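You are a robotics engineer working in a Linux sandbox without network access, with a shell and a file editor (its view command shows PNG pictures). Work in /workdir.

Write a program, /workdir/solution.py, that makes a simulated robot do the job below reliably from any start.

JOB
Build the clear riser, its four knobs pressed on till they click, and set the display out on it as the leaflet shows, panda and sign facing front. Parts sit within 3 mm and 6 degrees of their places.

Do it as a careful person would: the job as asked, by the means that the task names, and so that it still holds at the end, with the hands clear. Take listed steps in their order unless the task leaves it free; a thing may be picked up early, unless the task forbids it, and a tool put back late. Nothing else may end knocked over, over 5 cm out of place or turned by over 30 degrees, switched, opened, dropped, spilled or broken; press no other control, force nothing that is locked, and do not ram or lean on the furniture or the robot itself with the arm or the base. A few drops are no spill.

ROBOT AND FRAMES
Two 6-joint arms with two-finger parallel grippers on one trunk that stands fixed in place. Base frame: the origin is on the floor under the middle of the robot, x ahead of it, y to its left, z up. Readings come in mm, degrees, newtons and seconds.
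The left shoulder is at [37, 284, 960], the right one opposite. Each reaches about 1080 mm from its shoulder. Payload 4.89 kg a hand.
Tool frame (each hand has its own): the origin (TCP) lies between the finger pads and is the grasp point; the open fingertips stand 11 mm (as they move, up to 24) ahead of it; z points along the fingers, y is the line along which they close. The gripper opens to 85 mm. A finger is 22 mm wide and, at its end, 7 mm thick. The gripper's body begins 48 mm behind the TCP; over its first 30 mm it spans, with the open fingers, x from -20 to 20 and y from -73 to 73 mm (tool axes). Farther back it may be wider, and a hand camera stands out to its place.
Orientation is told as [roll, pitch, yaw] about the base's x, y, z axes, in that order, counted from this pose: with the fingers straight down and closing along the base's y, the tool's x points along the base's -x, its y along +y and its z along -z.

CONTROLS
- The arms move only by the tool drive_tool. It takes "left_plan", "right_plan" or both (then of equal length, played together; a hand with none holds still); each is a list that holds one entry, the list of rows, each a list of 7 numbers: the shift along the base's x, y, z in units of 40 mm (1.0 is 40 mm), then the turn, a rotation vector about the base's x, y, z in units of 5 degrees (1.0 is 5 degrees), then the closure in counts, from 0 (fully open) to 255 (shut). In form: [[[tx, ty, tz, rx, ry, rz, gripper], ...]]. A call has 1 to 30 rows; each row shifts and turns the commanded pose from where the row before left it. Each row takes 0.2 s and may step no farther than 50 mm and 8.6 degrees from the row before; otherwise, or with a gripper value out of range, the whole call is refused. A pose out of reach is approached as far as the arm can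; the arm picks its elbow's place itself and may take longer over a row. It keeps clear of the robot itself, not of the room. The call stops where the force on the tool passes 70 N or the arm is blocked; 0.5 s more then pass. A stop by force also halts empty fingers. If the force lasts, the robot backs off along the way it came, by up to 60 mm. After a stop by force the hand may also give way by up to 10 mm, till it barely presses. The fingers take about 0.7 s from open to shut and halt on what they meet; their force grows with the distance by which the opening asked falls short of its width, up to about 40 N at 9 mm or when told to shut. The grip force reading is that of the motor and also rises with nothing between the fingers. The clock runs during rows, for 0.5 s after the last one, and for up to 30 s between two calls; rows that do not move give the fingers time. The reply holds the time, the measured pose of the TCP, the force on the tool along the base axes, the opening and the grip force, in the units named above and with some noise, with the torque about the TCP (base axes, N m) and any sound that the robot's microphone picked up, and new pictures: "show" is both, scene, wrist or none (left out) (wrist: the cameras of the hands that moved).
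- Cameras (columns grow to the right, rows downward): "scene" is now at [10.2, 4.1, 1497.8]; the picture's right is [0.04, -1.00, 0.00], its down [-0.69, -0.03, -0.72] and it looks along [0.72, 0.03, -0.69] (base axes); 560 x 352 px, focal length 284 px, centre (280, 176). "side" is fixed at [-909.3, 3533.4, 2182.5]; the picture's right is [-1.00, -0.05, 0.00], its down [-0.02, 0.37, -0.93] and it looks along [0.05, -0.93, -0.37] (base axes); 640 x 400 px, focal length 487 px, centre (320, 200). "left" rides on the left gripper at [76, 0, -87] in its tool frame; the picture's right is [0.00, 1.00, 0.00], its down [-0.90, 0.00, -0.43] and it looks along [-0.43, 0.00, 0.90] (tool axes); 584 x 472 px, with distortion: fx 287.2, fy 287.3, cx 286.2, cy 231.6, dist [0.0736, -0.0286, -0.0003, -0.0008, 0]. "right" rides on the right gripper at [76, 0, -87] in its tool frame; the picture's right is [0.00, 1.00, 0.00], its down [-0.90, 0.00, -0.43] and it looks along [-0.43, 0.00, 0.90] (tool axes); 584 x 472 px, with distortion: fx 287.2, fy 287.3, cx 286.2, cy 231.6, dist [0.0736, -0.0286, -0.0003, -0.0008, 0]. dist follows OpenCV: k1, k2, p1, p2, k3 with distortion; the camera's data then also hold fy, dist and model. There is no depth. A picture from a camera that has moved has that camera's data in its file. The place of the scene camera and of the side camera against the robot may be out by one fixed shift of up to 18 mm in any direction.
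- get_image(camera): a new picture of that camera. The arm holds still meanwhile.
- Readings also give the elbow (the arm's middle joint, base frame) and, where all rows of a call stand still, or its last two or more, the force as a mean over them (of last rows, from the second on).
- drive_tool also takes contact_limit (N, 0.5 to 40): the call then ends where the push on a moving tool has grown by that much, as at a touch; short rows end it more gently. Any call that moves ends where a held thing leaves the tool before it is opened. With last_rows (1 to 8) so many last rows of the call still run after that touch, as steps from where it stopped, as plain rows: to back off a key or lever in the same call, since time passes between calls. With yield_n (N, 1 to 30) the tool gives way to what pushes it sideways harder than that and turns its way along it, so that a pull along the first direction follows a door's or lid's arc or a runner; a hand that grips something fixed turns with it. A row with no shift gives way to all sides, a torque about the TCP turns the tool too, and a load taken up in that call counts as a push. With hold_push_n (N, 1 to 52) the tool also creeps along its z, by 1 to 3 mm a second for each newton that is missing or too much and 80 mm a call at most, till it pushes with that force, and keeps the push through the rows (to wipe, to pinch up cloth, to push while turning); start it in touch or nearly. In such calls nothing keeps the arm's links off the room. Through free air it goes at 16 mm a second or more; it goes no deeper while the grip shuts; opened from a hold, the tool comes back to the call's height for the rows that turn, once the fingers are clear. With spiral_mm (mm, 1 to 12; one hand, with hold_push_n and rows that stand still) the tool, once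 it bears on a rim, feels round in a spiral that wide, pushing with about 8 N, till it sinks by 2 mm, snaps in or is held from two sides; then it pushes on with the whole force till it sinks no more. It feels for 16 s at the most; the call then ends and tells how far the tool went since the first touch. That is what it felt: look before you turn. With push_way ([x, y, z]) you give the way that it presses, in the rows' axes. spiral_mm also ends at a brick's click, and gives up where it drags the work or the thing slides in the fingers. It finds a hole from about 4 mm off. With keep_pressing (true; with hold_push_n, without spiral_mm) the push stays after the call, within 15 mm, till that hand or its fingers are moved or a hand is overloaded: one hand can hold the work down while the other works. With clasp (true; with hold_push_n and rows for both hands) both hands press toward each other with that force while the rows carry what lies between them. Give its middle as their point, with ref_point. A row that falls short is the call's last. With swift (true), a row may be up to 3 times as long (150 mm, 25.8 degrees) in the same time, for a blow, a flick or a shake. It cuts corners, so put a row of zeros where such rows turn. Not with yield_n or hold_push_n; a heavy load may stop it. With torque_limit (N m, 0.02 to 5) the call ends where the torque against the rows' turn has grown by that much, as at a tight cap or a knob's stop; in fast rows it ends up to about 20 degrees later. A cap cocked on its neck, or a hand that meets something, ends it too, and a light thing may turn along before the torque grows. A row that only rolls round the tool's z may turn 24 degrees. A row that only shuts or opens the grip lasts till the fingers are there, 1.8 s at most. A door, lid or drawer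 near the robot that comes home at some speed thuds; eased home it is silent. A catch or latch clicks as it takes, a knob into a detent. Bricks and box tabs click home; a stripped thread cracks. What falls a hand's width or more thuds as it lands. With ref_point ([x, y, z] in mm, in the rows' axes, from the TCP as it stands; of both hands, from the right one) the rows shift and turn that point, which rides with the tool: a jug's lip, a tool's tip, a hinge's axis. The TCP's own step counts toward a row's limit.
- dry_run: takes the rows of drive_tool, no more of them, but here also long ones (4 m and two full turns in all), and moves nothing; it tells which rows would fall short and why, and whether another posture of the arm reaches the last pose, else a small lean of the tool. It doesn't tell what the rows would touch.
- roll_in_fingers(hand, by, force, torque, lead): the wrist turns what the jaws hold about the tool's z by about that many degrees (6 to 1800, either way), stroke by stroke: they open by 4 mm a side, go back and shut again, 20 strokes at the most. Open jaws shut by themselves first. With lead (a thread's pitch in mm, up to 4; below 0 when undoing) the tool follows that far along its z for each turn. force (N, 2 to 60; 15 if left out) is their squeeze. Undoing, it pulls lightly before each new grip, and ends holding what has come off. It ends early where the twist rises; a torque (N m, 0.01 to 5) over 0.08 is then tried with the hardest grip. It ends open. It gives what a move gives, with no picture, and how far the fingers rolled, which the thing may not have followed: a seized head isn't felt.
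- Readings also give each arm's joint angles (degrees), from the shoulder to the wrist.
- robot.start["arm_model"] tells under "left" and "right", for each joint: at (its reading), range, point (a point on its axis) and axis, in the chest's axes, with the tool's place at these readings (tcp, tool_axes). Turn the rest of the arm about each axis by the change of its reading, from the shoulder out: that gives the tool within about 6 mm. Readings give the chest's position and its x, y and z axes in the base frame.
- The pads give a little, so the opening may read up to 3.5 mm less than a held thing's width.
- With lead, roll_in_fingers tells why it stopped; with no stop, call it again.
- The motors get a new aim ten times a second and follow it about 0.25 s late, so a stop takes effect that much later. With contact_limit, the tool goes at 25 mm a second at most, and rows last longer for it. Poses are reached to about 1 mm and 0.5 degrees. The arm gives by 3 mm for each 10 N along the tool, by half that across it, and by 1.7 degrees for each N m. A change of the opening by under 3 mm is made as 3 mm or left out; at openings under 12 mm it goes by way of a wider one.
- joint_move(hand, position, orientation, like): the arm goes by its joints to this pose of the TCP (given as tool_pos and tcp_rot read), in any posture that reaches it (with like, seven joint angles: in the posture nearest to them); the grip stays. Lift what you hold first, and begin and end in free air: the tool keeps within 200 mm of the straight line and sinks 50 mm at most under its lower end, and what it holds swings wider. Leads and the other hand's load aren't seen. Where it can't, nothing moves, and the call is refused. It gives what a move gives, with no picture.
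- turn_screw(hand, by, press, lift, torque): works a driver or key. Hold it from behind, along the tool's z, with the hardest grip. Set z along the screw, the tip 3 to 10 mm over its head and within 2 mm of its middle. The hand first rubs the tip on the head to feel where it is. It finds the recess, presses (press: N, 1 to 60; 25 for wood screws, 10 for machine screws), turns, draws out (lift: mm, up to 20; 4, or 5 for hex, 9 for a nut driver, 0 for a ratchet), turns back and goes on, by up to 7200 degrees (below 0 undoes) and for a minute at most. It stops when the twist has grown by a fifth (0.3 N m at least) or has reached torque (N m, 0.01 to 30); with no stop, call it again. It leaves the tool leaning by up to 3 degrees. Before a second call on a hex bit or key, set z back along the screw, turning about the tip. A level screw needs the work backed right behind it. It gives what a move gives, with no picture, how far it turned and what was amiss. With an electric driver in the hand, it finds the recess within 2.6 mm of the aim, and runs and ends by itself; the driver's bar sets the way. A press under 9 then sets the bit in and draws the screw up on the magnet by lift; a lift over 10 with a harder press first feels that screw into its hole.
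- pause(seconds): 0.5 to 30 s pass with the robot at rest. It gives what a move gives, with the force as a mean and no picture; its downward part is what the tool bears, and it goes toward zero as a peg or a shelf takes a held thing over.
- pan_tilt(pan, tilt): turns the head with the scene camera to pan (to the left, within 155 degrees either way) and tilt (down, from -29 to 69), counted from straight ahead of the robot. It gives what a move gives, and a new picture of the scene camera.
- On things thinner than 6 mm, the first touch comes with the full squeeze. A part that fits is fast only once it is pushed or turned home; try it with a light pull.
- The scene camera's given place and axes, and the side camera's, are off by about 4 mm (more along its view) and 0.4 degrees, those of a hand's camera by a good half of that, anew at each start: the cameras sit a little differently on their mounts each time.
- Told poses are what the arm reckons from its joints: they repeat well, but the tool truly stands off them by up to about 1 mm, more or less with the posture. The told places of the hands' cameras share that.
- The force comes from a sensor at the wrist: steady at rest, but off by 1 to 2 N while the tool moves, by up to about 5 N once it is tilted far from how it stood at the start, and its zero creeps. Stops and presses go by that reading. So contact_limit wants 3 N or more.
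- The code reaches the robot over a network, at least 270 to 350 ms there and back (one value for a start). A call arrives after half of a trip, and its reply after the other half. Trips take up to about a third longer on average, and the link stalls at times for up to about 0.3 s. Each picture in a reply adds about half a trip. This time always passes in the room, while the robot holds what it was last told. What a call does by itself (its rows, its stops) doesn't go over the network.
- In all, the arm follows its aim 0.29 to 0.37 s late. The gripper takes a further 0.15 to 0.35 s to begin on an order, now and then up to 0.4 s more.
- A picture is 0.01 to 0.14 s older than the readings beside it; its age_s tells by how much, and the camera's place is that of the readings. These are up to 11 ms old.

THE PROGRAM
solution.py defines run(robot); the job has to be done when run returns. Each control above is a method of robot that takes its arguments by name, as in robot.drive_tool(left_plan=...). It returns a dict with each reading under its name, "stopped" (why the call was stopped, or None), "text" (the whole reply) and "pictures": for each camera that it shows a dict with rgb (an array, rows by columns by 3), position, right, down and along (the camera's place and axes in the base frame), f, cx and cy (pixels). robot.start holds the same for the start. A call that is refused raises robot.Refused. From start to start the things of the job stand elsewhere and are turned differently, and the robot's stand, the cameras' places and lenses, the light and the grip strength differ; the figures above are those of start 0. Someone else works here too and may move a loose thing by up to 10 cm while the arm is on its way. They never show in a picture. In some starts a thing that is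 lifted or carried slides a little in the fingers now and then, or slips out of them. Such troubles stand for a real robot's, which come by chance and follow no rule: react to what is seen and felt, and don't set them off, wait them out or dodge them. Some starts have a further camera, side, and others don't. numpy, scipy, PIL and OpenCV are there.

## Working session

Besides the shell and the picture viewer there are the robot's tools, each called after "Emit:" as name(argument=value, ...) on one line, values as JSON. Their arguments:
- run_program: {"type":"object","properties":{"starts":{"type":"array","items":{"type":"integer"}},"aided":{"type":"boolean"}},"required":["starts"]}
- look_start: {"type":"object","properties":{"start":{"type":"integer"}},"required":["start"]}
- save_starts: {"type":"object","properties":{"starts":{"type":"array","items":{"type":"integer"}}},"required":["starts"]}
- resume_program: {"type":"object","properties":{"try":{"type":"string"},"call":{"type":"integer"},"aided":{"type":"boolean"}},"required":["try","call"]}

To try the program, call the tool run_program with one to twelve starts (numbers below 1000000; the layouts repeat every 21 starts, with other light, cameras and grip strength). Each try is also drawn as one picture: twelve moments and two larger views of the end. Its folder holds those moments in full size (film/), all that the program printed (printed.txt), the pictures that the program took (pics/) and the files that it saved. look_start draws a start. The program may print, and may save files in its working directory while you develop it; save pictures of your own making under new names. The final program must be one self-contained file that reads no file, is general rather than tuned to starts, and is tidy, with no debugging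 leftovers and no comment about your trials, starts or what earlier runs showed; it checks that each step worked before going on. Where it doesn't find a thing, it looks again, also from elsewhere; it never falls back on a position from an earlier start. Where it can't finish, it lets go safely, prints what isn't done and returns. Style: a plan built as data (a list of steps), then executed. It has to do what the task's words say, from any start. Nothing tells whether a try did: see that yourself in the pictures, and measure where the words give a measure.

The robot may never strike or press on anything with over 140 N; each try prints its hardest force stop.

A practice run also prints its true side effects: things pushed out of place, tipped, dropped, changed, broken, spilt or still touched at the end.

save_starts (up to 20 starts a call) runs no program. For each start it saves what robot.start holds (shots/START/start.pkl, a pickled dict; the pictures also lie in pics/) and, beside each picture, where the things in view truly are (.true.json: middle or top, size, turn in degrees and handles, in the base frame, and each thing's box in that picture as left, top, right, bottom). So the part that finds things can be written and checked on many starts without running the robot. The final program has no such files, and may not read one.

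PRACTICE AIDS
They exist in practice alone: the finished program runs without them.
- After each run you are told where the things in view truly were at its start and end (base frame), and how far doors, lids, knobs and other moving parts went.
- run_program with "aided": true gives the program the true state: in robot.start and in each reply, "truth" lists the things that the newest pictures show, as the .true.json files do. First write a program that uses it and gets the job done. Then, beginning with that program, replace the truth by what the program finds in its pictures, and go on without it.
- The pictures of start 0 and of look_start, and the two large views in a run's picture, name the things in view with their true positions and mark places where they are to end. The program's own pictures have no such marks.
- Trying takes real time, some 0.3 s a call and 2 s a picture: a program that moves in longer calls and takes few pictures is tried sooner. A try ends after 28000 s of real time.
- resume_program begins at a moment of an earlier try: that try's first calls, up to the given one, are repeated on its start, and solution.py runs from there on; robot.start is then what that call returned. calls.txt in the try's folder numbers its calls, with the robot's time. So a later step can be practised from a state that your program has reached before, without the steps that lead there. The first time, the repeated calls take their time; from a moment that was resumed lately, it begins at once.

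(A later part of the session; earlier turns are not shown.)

Emit:
run_program(starts=[68,70,71,73,63,64,65,67,72,77,79,81], aided=true)

```text
start 68: the program ran to its end; ended at 1160 s after 455 calls; force stops 0; side effects: none; picture: runs/025_start68/film.png
truly, at the start (base frame, mm): riser plinth middle [873.0, -53.0, 756.0], turned -88.0 degrees; riser post middle [926.0, 347.0, 801.0], turned -93.0 degrees; riser post middle [923.0, 299.0, 801.0], turned -93.0 degrees; riser post middle [920.0, 251.0, 801.0], turned -93.0 degrees; riser post middle [917.0, 203.0, 801.0], turned -93.0 degrees; clear riser deck middle [685.0, -33.0, 755.0], turned -88.0 degrees; small cocoa tub middle [977.0, -318.0, 784.0], turned 6.0 degrees; small cocoa tub middle [677.0, -525.0, 784.0], turned -95.0 degrees; panda ornament middle [833.0, -312.0, 780.0], turned 145.0 degrees; oblong sweet dish middle [947.0, -424.0, 750.0], turned -15.0 degrees; foil truffle middle [1023.0, -212.0, 750.0], turned 121.0 degrees; foil truffle middle [693.0, -262.0, 750.0], turned 57.0 degrees; foil truffle middle [875.0, -453.0, 750.0], turned -3.0 degrees; roast sample tin middle [763.0, 356.0, 771.0], turned 117.0 degrees; roast sample tin middle [696.0, 335.0, 771.0], turned -49.0 degrees; roast sample tin middle [1003.0, 241.0, 771.0], turned -119.0 degrees
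truly, at the end (base frame, mm): riser plinth middle [806.0, -49.0, 756.0], turned -89.0 degrees; riser post middle [806.0, -212.0, 803.0], turned -134.0 degrees; riser post middle [801.0, 114.0, 803.0], turned -104.0 degrees; riser post middle [882.0, -211.0, 803.0], turned -148.0 degrees; riser post middle [877.0, 115.0, 803.0], turned -104.0 degrees; clear riser deck middle [841.0, -49.0, 860.0], turned -89.0 degrees; small cocoa tub middle [837.0, 65.0, 894.0], turned 91.0 degrees; small cocoa tub middle [837.0, -6.0, 894.0], turned -89.0 degrees; panda ornament middle [837.0, -76.0, 890.0], turned -89.0 degrees; oblong sweet dish middle [839.0, -152.0, 860.0], turned -90.0 degrees; foil truffle middle [839.0, -151.0, 864.0], turned 92.0 degrees; foil truffle middle [810.0, -151.0, 864.0], turned 56.0 degrees; foil truffle middle [868.0, -150.0, 864.0], turned -74.0 degrees; roast sample tin middle [744.0, 75.0, 777.0], turned 104.0 degrees; roast sample tin middle [746.0, 5.0, 777.0], turned -79.0 degrees; roast sample tin middle [747.0, -64.0, 777.0], turned -163.0 degrees
2 setbacks; ['The riser is built and the display is set out.']

start 70: the program ran to its end; ended at 1366 s after 530 calls; force stops 0; side effects: none; picture: runs/025_start70/film.png
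truly, at the start (base frame, mm): riser plinth middle [865.0, -21.0, 756.0], turned -91.0 degrees; riser post middle [902.0, 451.0, 801.0], turned -87.0 degrees; riser post middle [904.0, 403.0, 801.0], turned -87.0 degrees; riser post middle [907.0, 355.0, 801.0], turned -87.0 degrees; riser post middle [909.0, 307.0, 801.0], turned -87.0 degrees; clear riser deck middle [678.0, 46.0, 755.0], turned -94.0 degrees; small cocoa tub middle [788.0, -397.0, 784.0], turned -48.0 degrees; small cocoa tub middle [656.0, -419.0, 784.0], turned -171.0 degrees; panda ornament middle [871.0, -351.0, 780.0], turned 104.0 degrees; oblong sweet dish middle [1058.0, -297.0, 750.0], turned 175.0 degrees; foil truffle middle [943.0, -277.0, 750.0], turned -143.0 degrees; foil truffle middle [1013.0, -386.0, 750.0], turned -180.0 degrees; foil truffle middle [912.0, -417.0, 750.0], turned -93.0 degrees; roast sample tin middle [694.0, 343.0, 771.0], turned 82.0 degrees; roast sample tin middle [696.0, 276.0, 771.0], turned -31.0 degrees; roast sample tin middle [807.0, 493.0, 771.0], turned -12.0 degrees
truly, at the end (base frame, mm): riser plinth middle [803.0, 20.0, 756.0], turned -90.0 degrees; riser post middle [800.0, -143.0, 803.0], turned -135.0 degrees; riser post middle [801.0, 184.0, 803.0], turned -105.0 degrees; riser post middle [876.0, -143.0, 803.0], turned -150.0 degrees; clear riser deck middle [838.0, 20.0, 860.0], turned -90.0 degrees; small cocoa tub middle [835.0, 132.0, 894.0], turned -89.0 degrees; small cocoa tub middle [835.0, 63.0, 894.0], turned -90.0 degrees; panda ornament middle [834.0, -9.0, 890.0], turned -92.0 degrees; oblong sweet dish middle [833.0, -82.0, 860.0], turned -89.0 degrees; foil truffle middle [862.0, -82.0, 864.0], turned -131.0 degrees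; foil truffle middle [804.0, -83.0, 864.0], turned -164.0 degrees; foil truffle middle [835.0, -83.0, 864.0], turned -58.0 degrees; roast sample tin middle [745.0, 146.0, 777.0], turned 65.0 degrees; roast sample tin middle [744.0, 76.0, 777.0], turned -47.0 degrees; roast sample tin middle [744.0, 5.0, 777.0], turned -57.0 degrees; cocoa sign middle [743.0, -91.0, 790.0], turned -90.0 degrees
4 setbacks; ['The riser is built and the display is set out.']

start 71: the program ran to its end; ended at 1492 s after 566 calls; force stops 0; side effects: none; picture: runs/025_start71/film.png
truly, at the start (base frame, mm): riser plinth middle [863.0, 41.0, 756.0], turned -91.0 degrees; riser post middle [970.0, 463.0, 801.0], turned -107.0 degrees; riser post middle [957.0, 417.0, 801.0], turned -107.0 degrees; riser post middle [943.0, 371.0, 801.0], turned -107.0 degrees; riser post middle [929.0, 325.0, 801.0], turned -107.0 degrees; clear riser deck middle [679.0, 57.0, 755.0], turned -89.0 degrees; small cocoa tub middle [898.0, -401.0, 784.0], turned 128.0 degrees; small cocoa tub middle [796.0, -337.0, 784.0], turned 56.0 degrees; panda ornament middle [684.0, -174.0, 780.0], turned 160.0 degrees; oblong sweet dish middle [903.0, -241.0, 750.0], turned -82.0 degrees; foil truffle middle [802.0, -417.0, 750.0], turned -132.0 degrees; foil truffle middle [651.0, -275.0, 750.0], turned -36.0 degrees; foil truffle middle [842.0, -480.0, 750.0], turned 173.0 degrees; roast sample tin middle [773.0, 341.0, 771.0], turned -169.0 degrees; roast sample tin middle [858.0, 456.0, 771.0], turned -63.0 degrees; roast sample tin middle [697.0, 459.0, 771.0], turned 175.0 degrees
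truly, at the end (base frame, mm): riser plinth middle [800.0, 48.0, 756.0], turned -89.0 degrees; riser post middle [798.0, -115.0, 803.0], turned -149.0 degrees; riser post middle [796.0, 210.0, 803.0], turned -115.0 degrees; riser post middle [875.0, -114.0, 803.0], turned -135.0 degrees; riser post middle [872.0, 211.0, 803.0], turned -119.0 degrees; clear riser deck middle [835.0, 48.0, 860.0], turned -89.0 degrees; small cocoa tub middle [831.0, 160.0, 894.0], turned 91.0 degrees; small cocoa tub middle [832.0, 92.0, 894.0], turned 91.0 degrees; panda ornament middle [832.0, 20.0, 890.0], turned -90.0 degrees; oblong sweet dish middle [832.0, -54.0, 860.0], turned -88.0 degrees; foil truffle middle [832.0, -53.0, 864.0], turned -104.0 degrees; foil truffle middle [801.0, -55.0, 864.0], turned -19.0 degrees; foil truffle middle [861.0, -52.0, 864.0], turned -166.0 degrees; roast sample tin middle [740.0, 172.0, 777.0], turned 176.0 degrees; roast sample tin middle [740.0, 103.0, 777.0], turned -92.0 degrees; roast sample tin middle [741.0, 32.0, 777.0], turned 128.0 degrees
6 setbacks; ['The riser is built and the display is set out.']

start 73: the program ran to its end; ended at 2312 s after 857 calls; force stops 0; side effects: none; picture: runs/025_start73/film.png
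truly, at the start (base frame, mm): riser plinth middle [879.0, -82.0, 756.0], turned -88.0 degrees; riser post middle [926.0, 342.0, 801.0], turned -90.0 degrees; riser post middle [926.0, 294.0, 801.0], turned -90.0 degrees; riser post middle [926.0, 246.0, 801.0], turned -90.0 degrees; riser post middle [926.0, 198.0, 801.0], turned -90.0 degrees; clear riser deck middle [679.0, -59.0, 755.0], turned -94.0 degrees; small cocoa tub middle [659.0, -307.0, 784.0], turned 81.0 degrees; small cocoa tub middle [929.0, -353.0, 784.0], turned 166.0 degrees; panda ornament middle [995.0, -523.0, 780.0], turned 15.0 degrees; oblong sweet dish middle [770.0, -337.0, 750.0], turned -99.0 degrees; foil truffle middle [924.0, -545.0, 750.0], turned -28.0 degrees; foil truffle middle [1087.0, -240.0, 750.0], turned -71.0 degrees; foil truffle middle [686.0, -568.0, 750.0], turned -59.0 degrees; roast sample tin middle [733.0, 293.0, 771.0], turned -134.0 degrees; roast sample tin middle [848.0, 405.0, 771.0], turned -91.0 degrees; roast sample tin middle [1002.0, 275.0, 771.0], turned -15.0 degrees
truly, at the end (base frame, mm): riser plinth middle [806.0, -53.0, 756.0], turned -90.0 degrees; riser post middle [805.0, -216.0, 803.0], turned -135.0 degrees; riser post middle [803.0, 110.0, 803.0], turned -105.0 degrees; riser post middle [880.0, -215.0, 803.0], turned -171.0 degrees; riser post middle [878.0, 110.0, 803.0], turned -89.0 degrees; clear riser deck middle [841.0, -52.0, 860.0], turned -90.0 degrees; small cocoa tub middle [838.0, 61.0, 894.0], turned 90.0 degrees; small cocoa tub middle [838.0, -9.0, 894.0], turned 90.0 degrees; panda ornament middle [837.0, -80.0, 890.0], turned -89.0 degrees; oblong sweet dish middle [839.0, -153.0, 860.0], turned -90.0 degrees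; foil truffle middle [924.0, -545.0, 750.0], turned -28.0 degrees; foil truffle middle [804.0, -154.0, 864.0], turned -84.0 degrees; foil truffle middle [686.0, -568.0, 750.0], turned -59.0 degrees; roast sample tin middle [747.0, 72.0, 777.0], turned -149.0 degrees; roast sample tin middle [746.0, 1.0, 777.0], turned -121.0 degrees; roast sample tin middle [746.0, -69.0, 777.0], turned -60.0 degrees
21 setbacks; ['Stopped: too many attempts. Not done: lay truffle 1 in the dish; lay truffle 2 in the dish; lay truffle 3 in t']

start 63: the program ran to its end; ended at 2192 s after 842 calls; force stops 0; side effects: none; picture: runs/025_start63/film.png
truly, at the start (base frame, mm): riser plinth middle [903.0, 40.0, 756.0], turned -91.0 degrees; riser post middle [956.0, 454.0, 801.0], turned -89.0 degrees; riser post middle [956.0, 406.0, 801.0], turned -89.0 degrees; riser post middle [957.0, 358.0, 801.0], turned -89.0 degrees; riser post middle [958.0, 310.0, 801.0], turned -89.0 degrees; clear riser deck middle [688.0, 64.0, 755.0], turned 97.0 degrees; small cocoa tub middle [789.0, -239.0, 784.0], turned -104.0 degrees; small cocoa tub middle [968.0, -341.0, 784.0], turned 11.0 degrees; panda ornament middle [854.0, -469.0, 780.0], turned 110.0 degrees; oblong sweet dish middle [653.0, -201.0, 750.0], turned 82.0 degrees; foil truffle middle [660.0, -376.0, 750.0], turned 139.0 degrees; foil truffle middle [882.0, -393.0, 750.0], turned -79.0 degrees; roast sample tin middle [784.0, 308.0, 771.0], turned -175.0 degrees; roast sample tin middle [787.0, 554.0, 771.0], turned 82.0 degrees; roast sample tin middle [705.0, 303.0, 771.0], turned 136.0 degrees; cocoa sign middle [791.0, -346.0, 776.0], turned -116.0 degrees
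truly, at the end (base frame, mm): riser plinth middle [797.0, 50.0, 756.0], turned -90.0 degrees; riser post middle [796.0, -113.0, 803.0], turned -134.0 degrees; riser post middle [794.0, 214.0, 803.0], turned -105.0 degrees; riser post middle [871.0, -112.0, 803.0], turned -135.0 degrees; riser post middle [870.0, 213.0, 803.0], turned -105.0 degrees; clear riser deck middle [832.0, 51.0, 860.0], turned -90.0 degrees; small cocoa tub middle [828.0, 162.0, 894.0], turned -89.0 degrees; small cocoa tub middle [827.0, 94.0, 894.0], turned 90.0 degrees; panda ornament middle [828.0, 24.0, 890.0], turned -90.0 degrees; oblong sweet dish middle [829.0, -52.0, 860.0], turned 90.0 degrees; foil truffle middle [660.0, -376.0, 750.0], turned 139.0 degrees; foil truffle middle [882.0, -393.0, 750.0], turned -79.0 degrees; roast sample tin middle [737.0, 175.0, 777.0], turned 170.0 degrees; roast sample tin middle [737.0, 103.0, 777.0], turned 52.0 degrees; roast sample tin middle [737.0, 34.0, 777.0], turned 91.0 degrees; cocoa sign middle [738.0, -61.0, 790.0], turned -90.0 degrees
19 setbacks; ['Stopped: too many attempts. Not done: lay truffle 1 in the dish; lay truffle 2 in the dish; lay truffle 3 in t']

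start 64: the program ran to its end; ended at 1087 s after 410 calls; force stops 0; side effects: none; picture: runs/025_start64/film.png
truly, at the start (base frame, mm): riser plinth middle [876.0, 27.0, 756.0], turned -90.0 degrees; riser post middle [939.0, 475.0, 801.0], turned -90.0 degrees; riser post middle [939.0, 427.0, 801.0], turned -90.0 degrees; riser post middle [938.0, 379.0, 801.0], turned -90.0 degrees; riser post middle [938.0, 331.0, 801.0], turned -90.0 degrees; clear riser deck middle [689.0, 26.0, 755.0], turned -93.0 degrees; small cocoa tub middle [920.0, -256.0, 784.0], turned -78.0 degrees; small cocoa tub middle [816.0, -359.0, 784.0], turned 62.0 degrees; panda ornament middle [674.0, -206.0, 780.0], turned -101.0 degrees; oblong sweet dish middle [816.0, -251.0, 750.0], turned -90.0 degrees; foil truffle middle [627.0, -301.0, 750.0], turned -73.0 degrees; foil truffle middle [983.0, -298.0, 750.0], turned -39.0 degrees; foil truffle middle [723.0, -460.0, 750.0], turned -142.0 degrees; roast sample tin middle [747.0, 532.0, 771.0], turned -28.0 degrees; roast sample tin middle [765.0, 286.0, 771.0], turned 31.0 degrees; roast sample tin middle [848.0, 566.0, 771.0], turned 125.0 degrees
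truly, at the end (base frame, mm): riser plinth middle [806.0, 40.0, 756.0], turned -90.0 degrees; riser post middle [804.0, -124.0, 803.0], turned -135.0 degrees; riser post middle [803.0, 202.0, 803.0], turned -105.0 degrees; riser post middle [880.0, -124.0, 803.0], turned -165.0 degrees; riser post middle [879.0, 203.0, 803.0], turned -105.0 degrees; clear riser deck middle [841.0, 39.0, 860.0], turned -90.0 degrees; small cocoa tub middle [839.0, 150.0, 894.0], turned -90.0 degrees; small cocoa tub middle [838.0, 82.0, 894.0], turned 90.0 degrees; panda ornament middle [837.0, 12.0, 890.0], turned -88.0 degrees; oblong sweet dish middle [839.0, -64.0, 860.0], turned -89.0 degrees; foil truffle middle [868.0, -63.0, 864.0], turned -107.0 degrees; roast sample tin middle [746.0, 165.0, 777.0], turned -59.0 degrees; roast sample tin middle [746.0, 94.0, 777.0], turned 17.0 degrees; roast sample tin middle [747.0, 23.0, 777.0], turned 80.0 degrees; cocoa sign middle [746.0, -71.0, 790.0], turned -90.0 degrees; riser knob middle [880.0, -124.0, 859.0], turned -179.0 degrees
0 setbacks; ['The riser is built and the display is set out.']

start 65: the program ran to its end; ended at 1626 s after 594 calls; force stops 0; side effects: none; picture: runs/025_start65/film.png
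truly, at the start (base frame, mm): riser plinth middle [886.0, -51.0, 756.0], turned -95.0 degrees; riser post middle [924.0, 331.0, 801.0], turned -86.0 degrees; riser post middle [927.0, 283.0, 801.0], turned -86.0 degrees; riser post middle [930.0, 235.0, 801.0], turned -86.0 degrees; riser post middle [933.0, 187.0, 801.0], turned -86.0 degrees; clear riser deck middle [684.0, -63.0, 755.0], turned -95.0 degrees; small cocoa tub middle [868.0, -457.0, 784.0], turned 138.0 degrees; small cocoa tub middle [1133.0, -289.0, 784.0], turned 85.0 degrees; panda ornament middle [822.0, -323.0, 780.0], turned 153.0 degrees; oblong sweet dish middle [1026.0, -314.0, 750.0], turned 87.0 degrees; foil truffle middle [866.0, -547.0, 750.0], turned -105.0 degrees; foil truffle middle [662.0, -339.0, 750.0], turned 154.0 degrees; foil truffle middle [755.0, -348.0, 750.0], turned -39.0 degrees; roast sample tin middle [681.0, 217.0, 771.0], turned -125.0 degrees; roast sample tin middle [940.0, 420.0, 771.0], turned 119.0 degrees; roast sample tin middle [774.0, 209.0, 771.0], turned 160.0 degrees
truly, at the end (base frame, mm): riser plinth middle [808.0, -34.0, 756.0], turned -90.0 degrees; riser post middle [804.0, -197.0, 803.0], turned -136.0 degrees; riser post middle [807.0, 129.0, 803.0], turned -116.0 degrees; riser post middle [880.0, -197.0, 803.0], turned -135.0 degrees; riser post middle [883.0, 128.0, 803.0], turned -91.0 degrees; clear riser deck middle [843.0, -34.0, 860.0], turned -91.0 degrees; small cocoa tub middle [841.0, 76.0, 894.0], turned 90.0 degrees; small cocoa tub middle [840.0, 9.0, 894.0], turned 89.0 degrees; panda ornament middle [839.0, -63.0, 890.0], turned -91.0 degrees; oblong sweet dish middle [840.0, -137.0, 860.0], turned 90.0 degrees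; foil truffle middle [869.0, -137.0, 864.0], turned -75.0 degrees; foil truffle middle [812.0, -137.0, 864.0], turned -24.0 degrees; roast sample tin middle [750.0, 92.0, 777.0], turned -141.0 degrees; roast sample tin middle [749.0, 21.0, 777.0], turned 89.0 degrees; roast sample tin middle [748.0, -49.0, 777.0], turned 115.0 degrees; cocoa sign middle [747.0, -144.0, 790.0], turned -91.0 degrees
6 setbacks; ['The riser is built and the display is set out.']

start 67: the program ran to its end; ended at 1110 s after 388 calls; force stops 0; side effects: none; picture: runs/025_start67/film.png
truly, at the start (base frame, mm): riser plinth middle [884.0, 151.0, 756.0], turned -85.0 degrees; riser post middle [947.0, 544.0, 801.0], turned -88.0 degrees; riser post middle [949.0, 496.0, 801.0], turned -88.0 degrees; riser post middle [950.0, 448.0, 801.0], turned -88.0 degrees; riser post middle [952.0, 400.0, 801.0], turned -88.0 degrees; clear riser deck middle [683.0, 71.0, 755.0], turned -92.0 degrees; small cocoa tub middle [972.0, -314.0, 784.0], turned 75.0 degrees; small cocoa tub middle [801.0, -259.0, 784.0], turned 12.0 degrees; panda ornament middle [717.0, -374.0, 780.0], turned -178.0 degrees; oblong sweet dish middle [852.0, -119.0, 750.0], turned 84.0 degrees; foil truffle middle [1003.0, -121.0, 750.0], turned 87.0 degrees; foil truffle middle [715.0, -293.0, 750.0], turned -11.0 degrees; foil truffle middle [730.0, -238.0, 750.0], turned -97.0 degrees; roast sample tin middle [952.0, 662.0, 771.0], turned 32.0 degrees; roast sample tin middle [730.0, 471.0, 771.0], turned 39.0 degrees; roast sample tin middle [800.0, 601.0, 771.0], turned -165.0 degrees
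truly, at the end (base frame, mm): riser plinth middle [801.0, 111.0, 756.0], turned -89.0 degrees; riser post middle [801.0, -53.0, 803.0], turned -134.0 degrees; riser post middle [795.0, 273.0, 803.0], turned -104.0 degrees; riser post middle [877.0, -51.0, 803.0], turned -164.0 degrees; riser post middle [871.0, 275.0, 803.0], turned -104.0 degrees; clear riser deck middle [619.0, 69.0, 755.0], turned -90.0 degrees; small cocoa tub middle [972.0, -314.0, 784.0], turned 75.0 degrees; small cocoa tub middle [801.0, -259.0, 784.0], turned 12.0 degrees; panda ornament middle [717.0, -374.0, 780.0], turned -178.0 degrees; oblong sweet dish middle [852.0, -119.0, 750.0], turned 84.0 degrees; foil truffle middle [1003.0, -121.0, 750.0], turned 87.0 degrees; foil truffle middle [715.0, -293.0, 750.0], turned -11.0 degrees; foil truffle middle [730.0, -238.0, 750.0], turned -97.0 degrees; roast sample tin middle [952.0, 662.0, 771.0], turned 32.0 degrees; roast sample tin middle [730.0, 471.0, 771.0], turned 39.0 degrees; roast sample tin middle [800.0, 601.0, 771.0], turned -165.0 degrees
1 setbacks; ['Stopped: the sign is nowhere to be seen. Not done: stand the sign in its slot; set the yellow tin in its socke']

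start 72: the program ran to its end; ended at 1369 s after 528 calls; force stops 0; side effects: none; picture: runs/025_start72/film.png
truly, at the start (base frame, mm): riser plinth middle [868.0, 160.0, 756.0], turned -88.0 degrees; riser post middle [930.0, 543.0, 801.0], turned -90.0 degrees; riser post middle [930.0, 495.0, 801.0], turned -90.0 degrees; riser post middle [930.0, 447.0, 801.0], turned -90.0 degrees; riser post middle [930.0, 399.0, 801.0], turned -90.0 degrees; clear riser deck middle [679.0, 146.0, 755.0], turned -93.0 degrees; small cocoa tub middle [777.0, -241.0, 784.0], turned -162.0 degrees; small cocoa tub middle [1050.0, -4.0, 784.0], turned -148.0 degrees; panda ornament middle [710.0, -342.0, 780.0], turned 80.0 degrees; oblong sweet dish middle [833.0, -131.0, 750.0], turned -102.0 degrees; foil truffle middle [929.0, -337.0, 750.0], turned -25.0 degrees; foil truffle middle [714.0, -112.0, 750.0], turned -139.0 degrees; foil truffle middle [882.0, -364.0, 750.0], turned -139.0 degrees; roast sample tin middle [1003.0, 465.0, 771.0], turned -16.0 degrees; roast sample tin middle [1004.0, 602.0, 771.0], turned -48.0 degrees; roast sample tin middle [688.0, 537.0, 771.0], turned -92.0 degrees
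truly, at the end (base frame, mm): riser plinth middle [802.0, 121.0, 756.0], turned -89.0 degrees; riser post middle [803.0, -42.0, 803.0], turned -134.0 degrees; riser post middle [797.0, 284.0, 803.0], turned -104.0 degrees; riser post middle [879.0, -40.0, 803.0], turned -149.0 degrees; riser post middle [873.0, 285.0, 803.0], turned -104.0 degrees; clear riser deck middle [837.0, 121.0, 860.0], turned -89.0 degrees; small cocoa tub middle [831.0, 233.0, 894.0], turned -89.0 degrees; small cocoa tub middle [832.0, 164.0, 894.0], turned -90.0 degrees; panda ornament middle [834.0, 94.0, 890.0], turned -93.0 degrees; oblong sweet dish middle [834.0, 17.0, 860.0], turned -90.0 degrees; foil truffle middle [834.0, 19.0, 864.0], turned 8.0 degrees; foil truffle middle [804.0, 17.0, 864.0], turned -155.0 degrees; foil truffle middle [864.0, 18.0, 864.0], turned -103.0 degrees; roast sample tin middle [740.0, 244.0, 777.0], turned -30.0 degrees; roast sample tin middle [742.0, 174.0, 777.0], turned -63.0 degrees; roast sample tin middle [743.0, 104.0, 777.0], turned -136.0 degrees
3 setbacks; ['The riser is built and the display is set out.']

start 77: the program ran to its end; ended at 1044 s after 417 calls; force stops 0; side effects: none; picture: runs/025_start77/film.png
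truly, at the start (base frame, mm): riser plinth middle [864.0, 37.0, 756.0], turned -89.0 degrees; riser post middle [942.0, 489.0, 801.0], turned -87.0 degrees; riser post middle [944.0, 441.0, 801.0], turned -87.0 degrees; riser post middle [947.0, 393.0, 801.0], turned -87.0 degrees; riser post middle [950.0, 346.0, 801.0], turned -87.0 degrees; clear riser deck middle [682.0, 41.0, 755.0], turned -94.0 degrees; small cocoa tub middle [1092.0, -207.0, 784.0], turned 73.0 degrees; small cocoa tub middle [883.0, -325.0, 784.0], turned 129.0 degrees; panda ornament middle [963.0, -440.0, 780.0], turned -172.0 degrees; oblong sweet dish middle [718.0, -218.0, 750.0], turned -84.0 degrees; foil truffle middle [907.0, -198.0, 750.0], turned 55.0 degrees; foil truffle middle [758.0, -366.0, 750.0], turned 70.0 degrees; foil truffle middle [1039.0, -336.0, 750.0], turned 180.0 degrees; roast sample tin middle [783.0, 536.0, 771.0], turned 44.0 degrees; roast sample tin middle [746.0, 451.0, 771.0], turned 39.0 degrees; roast sample tin middle [752.0, 365.0, 771.0], turned -37.0 degrees
truly, at the end (base frame, mm): riser plinth middle [807.0, 51.0, 756.0], turned -90.0 degrees; riser post middle [806.0, -112.0, 803.0], turned -120.0 degrees; riser post middle [803.0, 214.0, 803.0], turned -104.0 degrees; riser post middle [882.0, -111.0, 803.0], turned -164.0 degrees; riser post middle [879.0, 215.0, 803.0], turned -89.0 degrees; clear riser deck middle [842.0, 51.0, 860.0], turned -89.0 degrees; small cocoa tub middle [839.0, 163.0, 894.0], turned 91.0 degrees; small cocoa tub middle [839.0, 94.0, 894.0], turned 90.0 degrees; panda ornament middle [839.0, 22.0, 890.0], turned -90.0 degrees; oblong sweet dish middle [840.0, -51.0, 860.0], turned -90.0 degrees; foil truffle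 middle [811.0, -50.0, 864.0], turned 75.0 degrees; foil truffle middle [840.0, -51.0, 864.0], turned 84.0 degrees; foil truffle middle [870.0, -51.0, 864.0], turned -163.0 degrees; roast sample tin middle [746.0, 175.0, 777.0], turned 31.0 degrees; roast sample tin middle [747.0, 106.0, 777.0], turned 9.0 degrees; roast sample tin middle [748.0, 36.0, 777.0], turned -81.0 degrees
0 setbacks; ['The riser is built and the display is set out.']

start 79: the program ran to its end; ended at 1722 s after 623 calls; force stops 0; side effects: rd panda on the floor; picture: runs/025_start79/film.png
truly, at the start (base frame, mm): riser plinth middle [998.0, -78.0, 756.0], turned 3.0 degrees; riser post middle [937.0, 489.0, 801.0], turned -101.0 degrees; riser post middle [928.0, 442.0, 801.0], turned -101.0 degrees; riser post middle [918.0, 395.0, 801.0], turned -101.0 degrees; riser post middle [909.0, 347.0, 801.0], turned -101.0 degrees; clear riser deck middle [682.0, 28.0, 755.0], turned -90.0 degrees; small cocoa tub middle [990.0, -247.0, 784.0], turned -21.0 degrees; small cocoa tub middle [774.0, -451.0, 784.0], turned -56.0 degrees; panda ornament middle [877.0, -475.0, 780.0], turned -95.0 degrees; oblong sweet dish middle [1001.0, -384.0, 750.0], turned 140.0 degrees; foil truffle middle [733.0, -341.0, 750.0], turned 19.0 degrees; foil truffle middle [851.0, -223.0, 750.0], turned 99.0 degrees; foil truffle middle [873.0, -291.0, 750.0], turned -133.0 degrees; roast sample tin middle [716.0, 413.0, 771.0], turned 134.0 degrees; roast sample tin middle [749.0, 311.0, 771.0], turned 110.0 degrees; roast sample tin middle [787.0, 120.0, 771.0], turned 122.0 degrees
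truly, at the end (base frame, mm): riser plinth middle [808.0, 14.0, 756.0], turned -87.0 degrees; riser post middle [812.0, -148.0, 803.0], turned -142.0 degrees; riser post middle [797.0, 177.0, 803.0], turned -117.0 degrees; riser post middle [888.0, -145.0, 803.0], turned -148.0 degrees; clear riser deck middle [842.0, 15.0, 860.0], turned -87.0 degrees; small cocoa tub middle [834.0, 128.0, 894.0], turned -87.0 degrees; small cocoa tub middle [837.0, 58.0, 894.0], turned -87.0 degrees; panda ornament middle [899.0, 1.0, 20.0], turned 172.0 degrees; oblong sweet dish middle [843.0, -87.0, 860.0], turned 93.0 degrees; foil truffle middle [733.0, -341.0, 750.0], turned 19.0 degrees; foil truffle middle [851.0, -223.0, 750.0], turned 99.0 degrees; roast sample tin middle [743.0, 137.0, 777.0], turned 122.0 degrees; roast sample tin middle [728.0, 55.0, 778.0], turned 112.0 degrees; roast sample tin middle [749.0, -3.0, 777.0], turned 94.0 degrees; cocoa sign middle [753.0, -98.0, 790.0], turned -87.0 degrees; riser knob middle [888.0, -145.0, 859.0], turned 144.0 degrees
4 setbacks; ['Stopped: the panda is nowhere to be seen. Not done: set the panda on its mark; lay truffle 1 in the dish; lay ']

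start 81: the program ran to its end; ended at 2080 s after 809 calls; force stops 0; side effects: none; picture: runs/025_start81/film.png
truly, at the start (base frame, mm): riser plinth middle [1011.0, 112.0, 756.0], turned 0.0 degrees; riser post middle [922.0, 512.0, 801.0], turned -84.0 degrees; riser post middle [927.0, 464.0, 801.0], turned -84.0 degrees; riser post middle [931.0, 416.0, 801.0], turned -84.0 degrees; riser post middle [936.0, 368.0, 801.0], turned -84.0 degrees; clear riser deck middle [733.0, 150.0, 755.0], turned -88.0 degrees; small cocoa tub middle [884.0, -71.0, 784.0], turned 137.0 degrees; small cocoa tub middle [828.0, -299.0, 784.0], turned 123.0 degrees; panda ornament middle [914.0, -353.0, 780.0], turned -173.0 degrees; oblong sweet dish middle [869.0, -190.0, 750.0], turned -43.0 degrees; foil truffle middle [984.0, -145.0, 750.0], turned -117.0 degrees; foil truffle middle [618.0, -182.0, 750.0], turned 113.0 degrees; foil truffle middle [750.0, -373.0, 750.0], turned 168.0 degrees; roast sample tin middle [935.0, 653.0, 771.0], turned 1.0 degrees; roast sample tin middle [678.0, 536.0, 771.0], turned 92.0 degrees; roast sample tin middle [866.0, 254.0, 771.0], turned -21.0 degrees
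truly, at the end (base frame, mm): riser plinth middle [812.0, 83.0, 756.0], turned -87.0 degrees; riser post middle [819.0, -80.0, 803.0], turned -132.0 degrees; riser post middle [799.0, 246.0, 803.0], turned -111.0 degrees; riser post middle [894.0, -75.0, 803.0], turned -132.0 degrees; riser post middle [875.0, 251.0, 803.0], turned -85.0 degrees; clear riser deck middle [846.0, 85.0, 860.0], turned -86.0 degrees; small cocoa tub middle [838.0, 196.0, 894.0], turned 94.0 degrees; small cocoa tub middle [840.0, 128.0, 894.0], turned 93.0 degrees; panda ornament middle [845.0, 57.0, 890.0], turned -89.0 degrees; oblong sweet dish middle [850.0, -17.0, 860.0], turned -88.0 degrees; foil truffle middle [821.0, -18.0, 864.0], turned -102.0 degrees; foil truffle middle [850.0, -15.0, 864.0], turned 114.0 degrees; foil truffle middle [879.0, -15.0, 864.0], turned -174.0 degrees; roast sample tin middle [746.0, 204.0, 777.0], turned -25.0 degrees; roast sample tin middle [749.0, 134.0, 777.0], turned 55.0 degrees; roast sample tin middle [753.0, 64.0, 777.0], turned -32.0 degrees
12 setbacks; ['The riser is built and the display is set out.']
```

```bash
cd /workdir && python fr.py 025
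```

```text
== 025_start63
  1041 !met truffle id(upright/0) mv !met truffle id(upright/0) mv !met truffle id(upright/0) …44… id(upright/0) mv !met truffle !Stopped: too many attempts. Not done: lay truffle 1 in the dish; lay truffle 2 in the dish
  END cpu 178 calls 841 pics 294
  GRADE knob unseen; knob unseen; knob unseen; knob unseen; tub [-1.0, -2.4, 0.0] y-0 t0; panda [-2.1, -1.8, 0.0] y-0 t0; BAD truffle far y0 t0; BAD truffle far y0 t0; truffle [-0.3, 2.8, 0.2] y0 t0
== 025_start64
  END cpu 74 calls 409 pics 100
  GRADE knob unseen; knob unseen; knob unseen; knob unseen; sign unseen; panda [-0.8, -1.7, 0.0] y2 t0
== 025_start65
  992 !panda OUT id(lying135/103) mv id(lying135/103) mv !noclose panda id(lying180/96) mv …8… mv id(upright/0) mv !deck≠was
  END cpu 163 calls 593 pics 162
  GRADE knob unseen; knob unseen; knob unseen; knob unseen; sign unseen
== 025_start67
  361 !sign OUT id-nox21 !Stopped: the sign is nowhere to be seen. Not done: stand the sign in its slot; set the yel
  END cpu 102 calls 387 pics 150
  GRADE BAD tin far y0 t0; BAD tin far y0 t0; BAD tin far y0 t0; knob unseen; knob unseen; knob unseen; knob unseen; BAD sign far y-18 t15; BAD deck far y-1 t0; BAD tub far y-79 t0; BAD tub far y-79 t0; BAD panda far y-89 t0; BAD dish far y-7 t0; BAD truffle far
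== 025_start68
  624 !knob OUT id(upright/0) mv
  1085 !truffle OUT id(upright/0) mv
  END cpu 81 calls 454 pics 116
  GRADE knob unseen; knob unseen; knob unseen; knob unseen; sign unseen; panda [-0.6, -2.0, 0.0] y0 t0
== 025_start70
  377 !yellow tin≠was id(upright/0) mv
  1013 !deck≠was
  1110 !met truffle id(upright/0)
  1214 !deck≠was mv
  END cpu 90 calls 529 pics 147
  GRADE BAD post far y0 t0; knob unseen; knob unseen; knob unseen; knob unseen; panda [1.1, -1.8, 0.0] y-2 t0; dish [-1.0, -2.4, 0.0] y1 t0; truffle [-1.1, -2.4, 0.2] y0 t0; truffle [0.2, -2.4, 0.2] y0 t0
== 025_start71
  982 !panda≠was id(upright/0) mv
  1117 !met truffle id(upright/0) mv !met truffle id(upright/0) mv !met truffle id(upright/0) mv !met truffle id(upright/0) mv !met truffle id(upright/0)
  END cpu 114 calls 565 pics 164
  GRADE knob unseen; knob unseen; knob unseen; knob unseen; sign unseen; BAD truffle [-3.0, -1.3, 0.2] y0 t0; truffle [-2.2, -1.3, 0.2] y0 t0; BAD truffle [-0.4, -3.3, 0.2] y0 t0
== 025_start72
  1003 !met truffle id(upright/0) mv !met truffle id(upright/0)
  1282 !deck≠was mv
  END cpu 96 calls 527 pics 143
  GRADE knob unseen; knob unseen; knob unseen; knob unseen; sign unseen; tub [0.3, -1.8, 0.0] y-0 t0; tub [0.3, -2.2, 0.0] y-1 t0; panda [-0.8, -1.5, 0.0] y-4 t0; BAD dish [1.1, -3.1, 0.0] y-1 t0; truffle [0.7, -2.0, 0.2] y0 t0; BAD truffle [-0.9, -3.0, 0.2] y0 
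== 025_start73
  455 !orange tin≠was id(upright/0) mv
  1067 !truffle≠put id(upright/0) mv !met truffle id(upright/0) mv !met truffle id(upright/0) …47… id(upright/0) mv !met truffle !Stopped: too many attempts. Not done: lay truffle 1 in the dish; lay truffle 2 in the dish
  END cpu 182 calls 856 pics 310
  GRADE knob unseen; knob unseen; knob unseen; knob unseen; tub [-1.9, -0.1, 0.0] y-0 t0; panda [-1.1, -1.8, 0.0] y1 t0; BAD dish [-3.1, -0.2, 0.0] y-0 t0; BAD truffle far y0 t0; BAD truffle far y0 t0; BAD truffle [-2.3, -6.2, 0.2] y0 t0
== 025_start77
  END cpu 70 calls 416 pics 100
  GRADE knob unseen; knob unseen; knob unseen; knob unseen; sign unseen; truffle [-2.0, -0.6, 0.2] y0 t0
== 025_start79
  723 !knob OUT id(lying0/None e99) mv id(lying0/None e99) mv id(upright/None e99) mv
  1214 !panda≠put id-nox3 id(lying270/101) mv id(upright/0) mv !panda OUT id(upright/0) mv !panda≠put !Stopped: the panda is nowhere to be seen. Not done: set the panda on its mark; lay truffle
  END cpu 135 calls 622 pics 179
  GRADE BAD tin far y0 t88; knob unseen; knob unseen; knob unseen; knob unseen; sign unseen; BAD panda far y-101 t100; BAD truffle far y0 t0; BAD truffle far y0 t0; BAD truffle far y0 t0
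== 025_start81
  746 !noclose knob id(upsidedo/None e99) mv id(lying0/None e99) mv id(upright/None e99) mv
  1244 !deck≠was
  1312 !met truffle id(upright/0) mv !met truffle id(upright/0) mv !met truffle id(upright/0) …18… mv !met truffle id(upright/0) mv
  END cpu 160 calls 808 pics 249
  GRADE knob unseen; knob unseen; knob unseen; knob unseen; sign unseen; BAD truffle [-3.0, -0.1, 0.2] y0 t0
```

```bash
cd /workdir && awk '/STEP lay truffle 1/,0' runs/025_start63/log.txt | cut -c1-210 | grep -v "look p.*\(examine\|look_about\|lookouts\)" | head -42; echo; awk '/STEP lay truffle 1/,0' runs/025_start73/log.txt | cut -c1-210 | grep -v "look p.*\(examine\|look_about\|lookouts\)" | head -48
```

```text
 992.6 STEP lay truffle 1 in the dish call 386
 992.6   plan truffle upright [ 855.3 -223.4  740. ] -> [800.1 -52.9 854. ] R c2.3 w21 o36 | lean 0 roll 4 spare 107 | lean 0 roll 17 spare 83 0.5s
 998.5   #387 r 18 d [  25.7 -246.2  -98.5] g 146  -> [855.5, -223.4, 872.9] F [-0.8, -0.4, 0.1] w 36.8 0.1 
 998.5   look p090_take_r 
 998.5   confirm truffle True n 49 share 0.91 like 0.76 [ 855.3 -223.4  740. ] 0.0 err [-0.7  0.6 -0.3] yaw -0.0 tilt 0.0/0
1000.5   #389 r 2 d [-0.2 -0.   0. ] g 146  -> [855.5, -223.2, 873.1] F [-0.7, -0.6, -0.3] w 36.8 0.1 
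1006.0   #390 r 23 d [  -0.2   -0.2 -105.8] g 146 {'contact_limit': 6} -> [855.6, -223.2, 767.4] F [-0.7, -0.3, 0.6] w 36.8 0.1 
1008.3   #391 r 4 d [0. 0. 0.] g 198  -> [855.6, -223.2, 767.4] F [-0.6, -0.2, 0.5] w 22.0 17.9 
1012.9   #392 r 18 d [-55.2 170.3 151.3] g 198  -> [800.5, -52.7, 918.5] F [-0.4, -1.0, -0.1] w 22.0 18.0 
1012.9   look p091_set_down_r held err [-0.9  0.3 -0.2] yaw -0.0 tilt 0.1/0
1012.9   confirm dish True n 66 share 0.80 like 0.89 [828.5 -52.2 850. ] 90.1 err [-0.5 -0.2  0. ] yaw 0.1 tilt 0.0/0
1014.8   #394 r 2 d [-0.6  0.4  0. ] g 198  -> [799.6, -52.8, 918.4] F [-0.2, -0.6, 0.0] w 22.0 18.0 
1018.1   #395 r 12 d [  0.3   0.5 -32. ] g 198 {'contact_limit': 4} -> [800.4, -52.0, 886.9] F [-0.9, -0.6, 0.6] w 22.0 17.6 
1020.3   #396 r 4 d [0. 0. 0.] g 168  -> [800.4, -52.0, 887.1] F [-0.8, -0.4, 1.0] w 28.3 0.2 
1022.1   #397 r 4 d [ 0.   0.  41.2] g 168  -> [800.3, -51.9, 928.0] F [-0.1, -0.3, 0.2] w 28.7 0.1 
1022.1   look p092_check_r 
1022.1   confirm dish True n 74 share 0.85 like 0.96 [827.9 -51.6 850. ] 89.8 err [-0.1  0.4  0. ] yaw -0.2 tilt 0.0/0
1022.1   confirm truffle True n 55 share 0.77 like 0.69 [802.7 -52.7 854. ] -0.2 err [-1.3  0.3 -0.3] yaw 0.0 tilt 0.0/0
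1022.1   plan truffle upright [802.7 -52.7 854. ] -> [798.9 -51.5 854. ] R c14.0 w21 o28 | lean 0 roll 17 spare 81 | lean 0 roll 17 spare 84 0.4s
1025.0   #399 r 5 d [ 2.4 -0.8  0.4] g 170  -> [802.8, -53.2, 928.4] F [-0.9, -0.2, 0.2] w 28.7 0.1 
1025.0   look p093_take_r 
1025.0   confirm truffle True n 59 share 0.83 like 0.75 [803.2 -52.7 854. ] -0.2 err [-0.8  0.3 -0.3] yaw 0.0 tilt 0.0/0
1026.9   #401 r 2 d [0.4 0.5 0. ] g 170  -> [802.7, -53.2, 928.3] F [-1.0, -0.3, 0.4] w 28.7 0.1 
1029.9   #402 r 11 d [  0.5   0.5 -47. ] g 170 {'contact_limit': 6} -> [803.7, -52.2, 887.9] F [-0.7, -0.4, 1.7] w 28.7 0.1 stopped in row 11: TOUCH
1033.6   #403 r 13 d [-42.5  72.2 179.3] g 0  -> [761.5, 19.5, 1066.9] F [-0.9, -0.3, 0.1] w 85.0 0.0 
1037.5   #405 r 12 d [-42.2 -72.2   0.3] g 0  -> [719.1, -52.4, 1066.7] F [-0.7, 0.2, -0.2] w 85.0 0.0 
1041.3   #407 r 12 d [ 42.1 -73.    0.5] g 0  -> [761.2, -125.6, 1067.5] F [-0.9, -0.1, 0.3] w 85.0 0.0 
1041.3   confirm plinth True n 1258 share 0.63 like 0.57 [796.7  50.3 740. ] -89.7 err [-0.4  0.3  0. ] yaw 0.3 tilt 0.0/0
1041.3 PRINT lay truffle 1 in the dish: the fingers met something above the truffle; trying again
1047.7   #409 r 22 d [  0.1 145.  -93.1] g 0  -> [761.2, 20.1, 974.5] F [-1.1, -1.0, 0.0] w 85.0 0.1 
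1051.7   #411 r 12 d [-41.9 -73.4 -31. ] g 0  -> [718.5, -52.7, 943.1] F [-0.9, 0.0, -0.2] w 85.0 0.0 
1055.7   #413 r 12 d [ 42.8 -73.3   0.4] g 0  -> [761.9, -126.1, 943.1] F [-0.8, 0.0, -0.4] w 85.0 0.1 
1055.7   discover truffle True lying 0 like 0.66 [793.9 -50.9 864.8] -17.0 err [-0.8 -0.8  0.8] yaw 0.0 tilt 90.0/0 0.6s
1063.9   #415 r 30 d [ 36.3  77.2 -17.2] g 0  -> [798.7, -49.8, 926.8] F [-0.8, 0.0, 0.5] w 85.0 0.0 
1068.5   #417 r 16 d [-3.2  2.5 40.8] g 0  -> [795.3, -46.9, 967.2] F [-0.9, -0.7, 0.2] w 85.0 0.1 
1073.4   #419 r 16 d [  0.2 -13.3 -46.8] g 0  -> [795.4, -60.2, 920.4] F [-0.4, -0.3, -0.3] w 85.0 0.0 
1078.1   #421 r 16 d [12.7 -2.2  0. ] g 0  -> [808.7, -62.3, 920.2] F [-0.4, -0.4, -0.3] w 85.0 0.1 
1078.1   identify truffle True upright [803.3 -53.1 854. ] 0.0 err [-0.7 -0.1 -0.3] yaw 0.0 tilt 0.0/0 3.3s
1078.1   plan truffle upright [803.3 -53.1 854. ] -> [799.  -52.1 854. ] R c7.0 w21 o28 | lean 0 roll 17 spare 81 | lean 0 roll 17 spare 84 0.4s
1087.8   #423 r 22 d [-5.4  9.2 34.5] g 170  -> [803.2, -53.7, 954.7] F [-0.5, -0.3, 0.1] w 28.7 0.0 
1087.8   look p104_take_r 
1087.8   confirm truffle True n 55 share 0.87 like 0.74 [803.  -52.9 854. ] 0.0 err [-1.   0.1 -0.3] yaw 0.0 tilt 0.0/0

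1034.3 STEP lay truffle 1 in the dish call 384
1034.3   plan truffle upright [1085.9 -238.4  740. ] -> [ 808.3 -153.8  854. ] R c11.0 w21 o36 | lean 40 roll -11 spare 22 | lean 40 roll 9 spare 264 0.2s
1040.4   #385 r 20 d [ 240.6 -161.6  -86.5] g 146  -> [1078.1, -240.8, 885.5] F [-0.5, -0.2, 0.3] w 36.4 0.0 
1040.4   look p098_take_r 
1040.4   confirm truffle True n 55 share 0.87 like 0.81 [1087.1 -239.   740. ] 0.0 err [ 0.1  1.  -0.3] yaw -0.0 tilt 0.0/0
1042.4   #387 r 2 d [ 2.1 -0.   0. ] g 146  -> [1080.9, -240.4, 885.7] F [0.4, 0.1, 0.4] w 36.4 0.0 
1048.5   #388 r 25 d [  -0.7   -0.4 -117. ] g 146 {'contact_limit': 6} -> [1081.0, -240.5, 768.0] F [-0.1, -0.6, 1.2] w 36.4 0.1 
1050.9   #389 r 4 d [0. 0. 0.] g 198  -> [1081.0, -240.5, 768.1] F [0.1, -0.6, 1.1] w 22.0 18.1 
1058.2   #390 r 30 d [-279.    86.7  148. ] g 198  -> [801.5, -154.1, 916.2] F [1.0, 0.0, -0.1] w 22.0 18.6 
1058.2   look p099_set_down_r held err [-0.2  1.  -0.2] yaw -0.0 tilt 0.2/0
1058.2   confirm dish True n 42 share 0.47 like 0.95 [ 833.5 -153.7  850. ] 90.6 err [-4.5  1.3 -0. ] yaw 0.6 tilt 0.0/0
1060.3   #392 r 2 d [-3.3 -0.   0. ] g 198  -> [798.6, -154.9, 916.0] F [0.7, -0.5, 0.3] w 22.0 18.4 
1063.6   #393 r 11 d [ -0.4   0.8 -28.9] g 198 {'contact_limit': 4} -> [797.9, -154.0, 887.2] F [0.6, -0.1, 0.8] w 22.0 18.4 
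1065.8   #394 r 4 d [0. 0. 0.] g 168  -> [797.8, -153.8, 887.8] F [1.0, -0.3, 3.5] w 28.7 0.3 
1067.8   #395 r 4 d [ 0.   0.  36.1] g 168  -> [798.1, -153.8, 923.7] F [0.1, 0.2, 0.5] w 28.7 0.0 
1067.8   look p100_check_r 
1067.8   confirm dish True n 64 share 0.66 like 0.98 [ 837.5 -152.7  850. ] 90.1 err [-0.5  1.3 -0. ] yaw 0.1 tilt 0.0/0
1067.8   confirm truffle False n 36 share 0.44 like 0.22 [ 808.5 -152.7  854. ] -14.9 err [ 4.5  1.3 -0.3] yaw -0.0 tilt 0.0/0
1067.8 PRINT lay truffle 1 in the dish: the truffle is not where it was put; trying again
1072.5   #397 r 14 d [-31.6  73.8  47.1] g 0  -> [765.7, -80.0, 970.9] F [-0.3, 0.8, -0.3] w 85.0 0.0 
1076.5   #399 r 12 d [-41.2 -72.7 -27.4] g 0  -> [724.2, -153.1, 943.0] F [0.0, 0.5, 0.6] w 85.0 0.1 
1080.6   #401 r 12 d [ 42.3 -72.3   0.5] g 0  -> [766.4, -225.0, 943.6] F [0.0, 1.2, -0.6] w 85.0 0.0 
1080.6   discover truffle True lying 0 like 0.59 [ 797.8 -148.3  864.8] -24.5 err [2.6 1.6 0.8] yaw -0.0 tilt 90.0/0 0.5s
1088.8   #403 r 30 d [ 45.2  81.3 -17.7] g 0  -> [811.1, -144.5, 925.8] F [-0.5, 0.8, 0.3] w 85.0 0.0 
1093.8   #405 r 16 d [-12.1  -1.4  42. ] g 0  -> [798.8, -145.5, 967.7] F [0.9, -0.1, 0.3] w 85.0 0.1 
1098.7   #407 r 16 d [  0.2 -13.3 -47.3] g 0  -> [798.6, -159.0, 920.4] F [0.2, 0.3, 0.4] w 85.0 0.1 
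1103.5   #409 r 16 d [13. -2.  0.] g 0  -> [811.6, -160.8, 920.2] F [-0.5, 0.3, -0.3] w 85.0 0.1 
1103.5   identify truffle True upright [ 803.5 -153.3  854. ] 0.0 err [-0.5  0.7 -0.3] yaw -0.0 tilt 0.0/0 3.2s
1103.5   plan truffle upright [ 803.5 -153.3  854. ] -> [ 808.5 -152.7  854. ] R c7.4 w21 o28 | lean 5 roll 10 spare 141 | lean 5 roll 10 spare 136 0.3s
1113.1   #411 r 22 d [-8.6  7.5 26.6] g 170  -> [803.2, -153.9, 946.4] F [-0.2, 0.3, -0.9] w 28.7 0.1 
1113.1   look p108_take_r 
1113.1   confirm truffle True n 48 share 0.72 like 0.57 [ 802.9 -153.1  854. ] 0.0 err [-1.1  0.9 -0.3] yaw -0.0 tilt 0.0/0
1115.2   #413 r 2 d [-0.8  0.8  0. ] g 170  -> [802.3, -153.1, 946.8] F [0.3, 0.7, -0.3] w 28.7 0.0 
1118.9   #414 r 14 d [  0.1   0.  -64.7] g 170 {'contact_limit': 6} -> [802.7, -153.3, 888.1] F [-0.5, 0.8, 0.8] w 28.7 0.0 stopped in row 14: TOUCH
1122.6   #415 r 13 d [-41.8  72.9 179.1] g 0  -> [760.8, -80.4, 1067.2] F [-0.4, -0.2, -0.2] w 85.0 0.0 
1126.7   #417 r 12 d [-41.8 -72.7  -0. ] g 0  -> [719.4, -153.5, 1067.3] F [-0.5, 0.9, -0.3] w 85.0 0.1 
1130.7   #419 r 12 d [ 41.5 -72.3  -0.1] g 0  -> [761.2, -225.4, 1067.1] F [0.2, 0.3, -0.3] w 85.0 0.1 
1130.7   confirm plinth True n 1280 share 0.64 like 0.58 [804.8 -51.2 740. ] -89.5 err [-1.3  1.8  0. ] yaw 0.5 tilt 0.0/0
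1130.7 PRINT lay truffle 1 in the dish: the fingers met something above the truffle; trying again
1137.3   #421 r 22 d [  -0.3  144.5 -113.9] g 0  -> [761.5, -80.7, 953.4] F [0.5, 0.6, 0.0] w 85.0 0.0 
1141.3   #423 r 12 d [-42.5 -72.9  -9.9] g 0  -> [719.0, -153.6, 943.3] F [0.4, 1.2, 0.4] w 85.0 0.1 
1145.3   #425 r 12 d [ 41.9 -72.7   0.2] g 0  -> [761.4, -227.2, 943.5] F [0.1, 1.1, 0.4] w 85.0 0.2 
1145.3   discover truffle True lying 0 like 0.55 [ 798.7 -148.4  864.8] -28.0 err [3.3 1.1 0.8] yaw -0.0 tilt 90.0/0 0.5s
1153.5   #427 r 30 d [ 50.9  82.9 -17.6] g 0  -> [812.8, -144.2, 926.0] F [0.1, 1.0, -0.2] w 85.0 0.1 
1158.3   #429 r 16 d [-13.2  -2.3  41.8] g 0  -> [800.0, -145.5, 967.6] F [0.9, 0.4, 0.5] w 85.0 0.0 
1163.2   #431 r 16 d [ -0.4 -13.9 -47.2] g 0  -> [800.4, -160.5, 920.2] F [0.1, 0.4, 0.5] w 85.0 0.0 
1168.0   #433 r 16 d [11.9 -1.1  0.2] g 0  -> [812.0, -161.5, 920.2] F [-0.7, 0.2, -0.3] w 85.0 0.1 
1168.0   identify truffle True upright [ 803.4 -153.3  854. ] -0.0 err [-0.6  0.7 -0.3] yaw -0.0 tilt 0.0/0 3.0s
```

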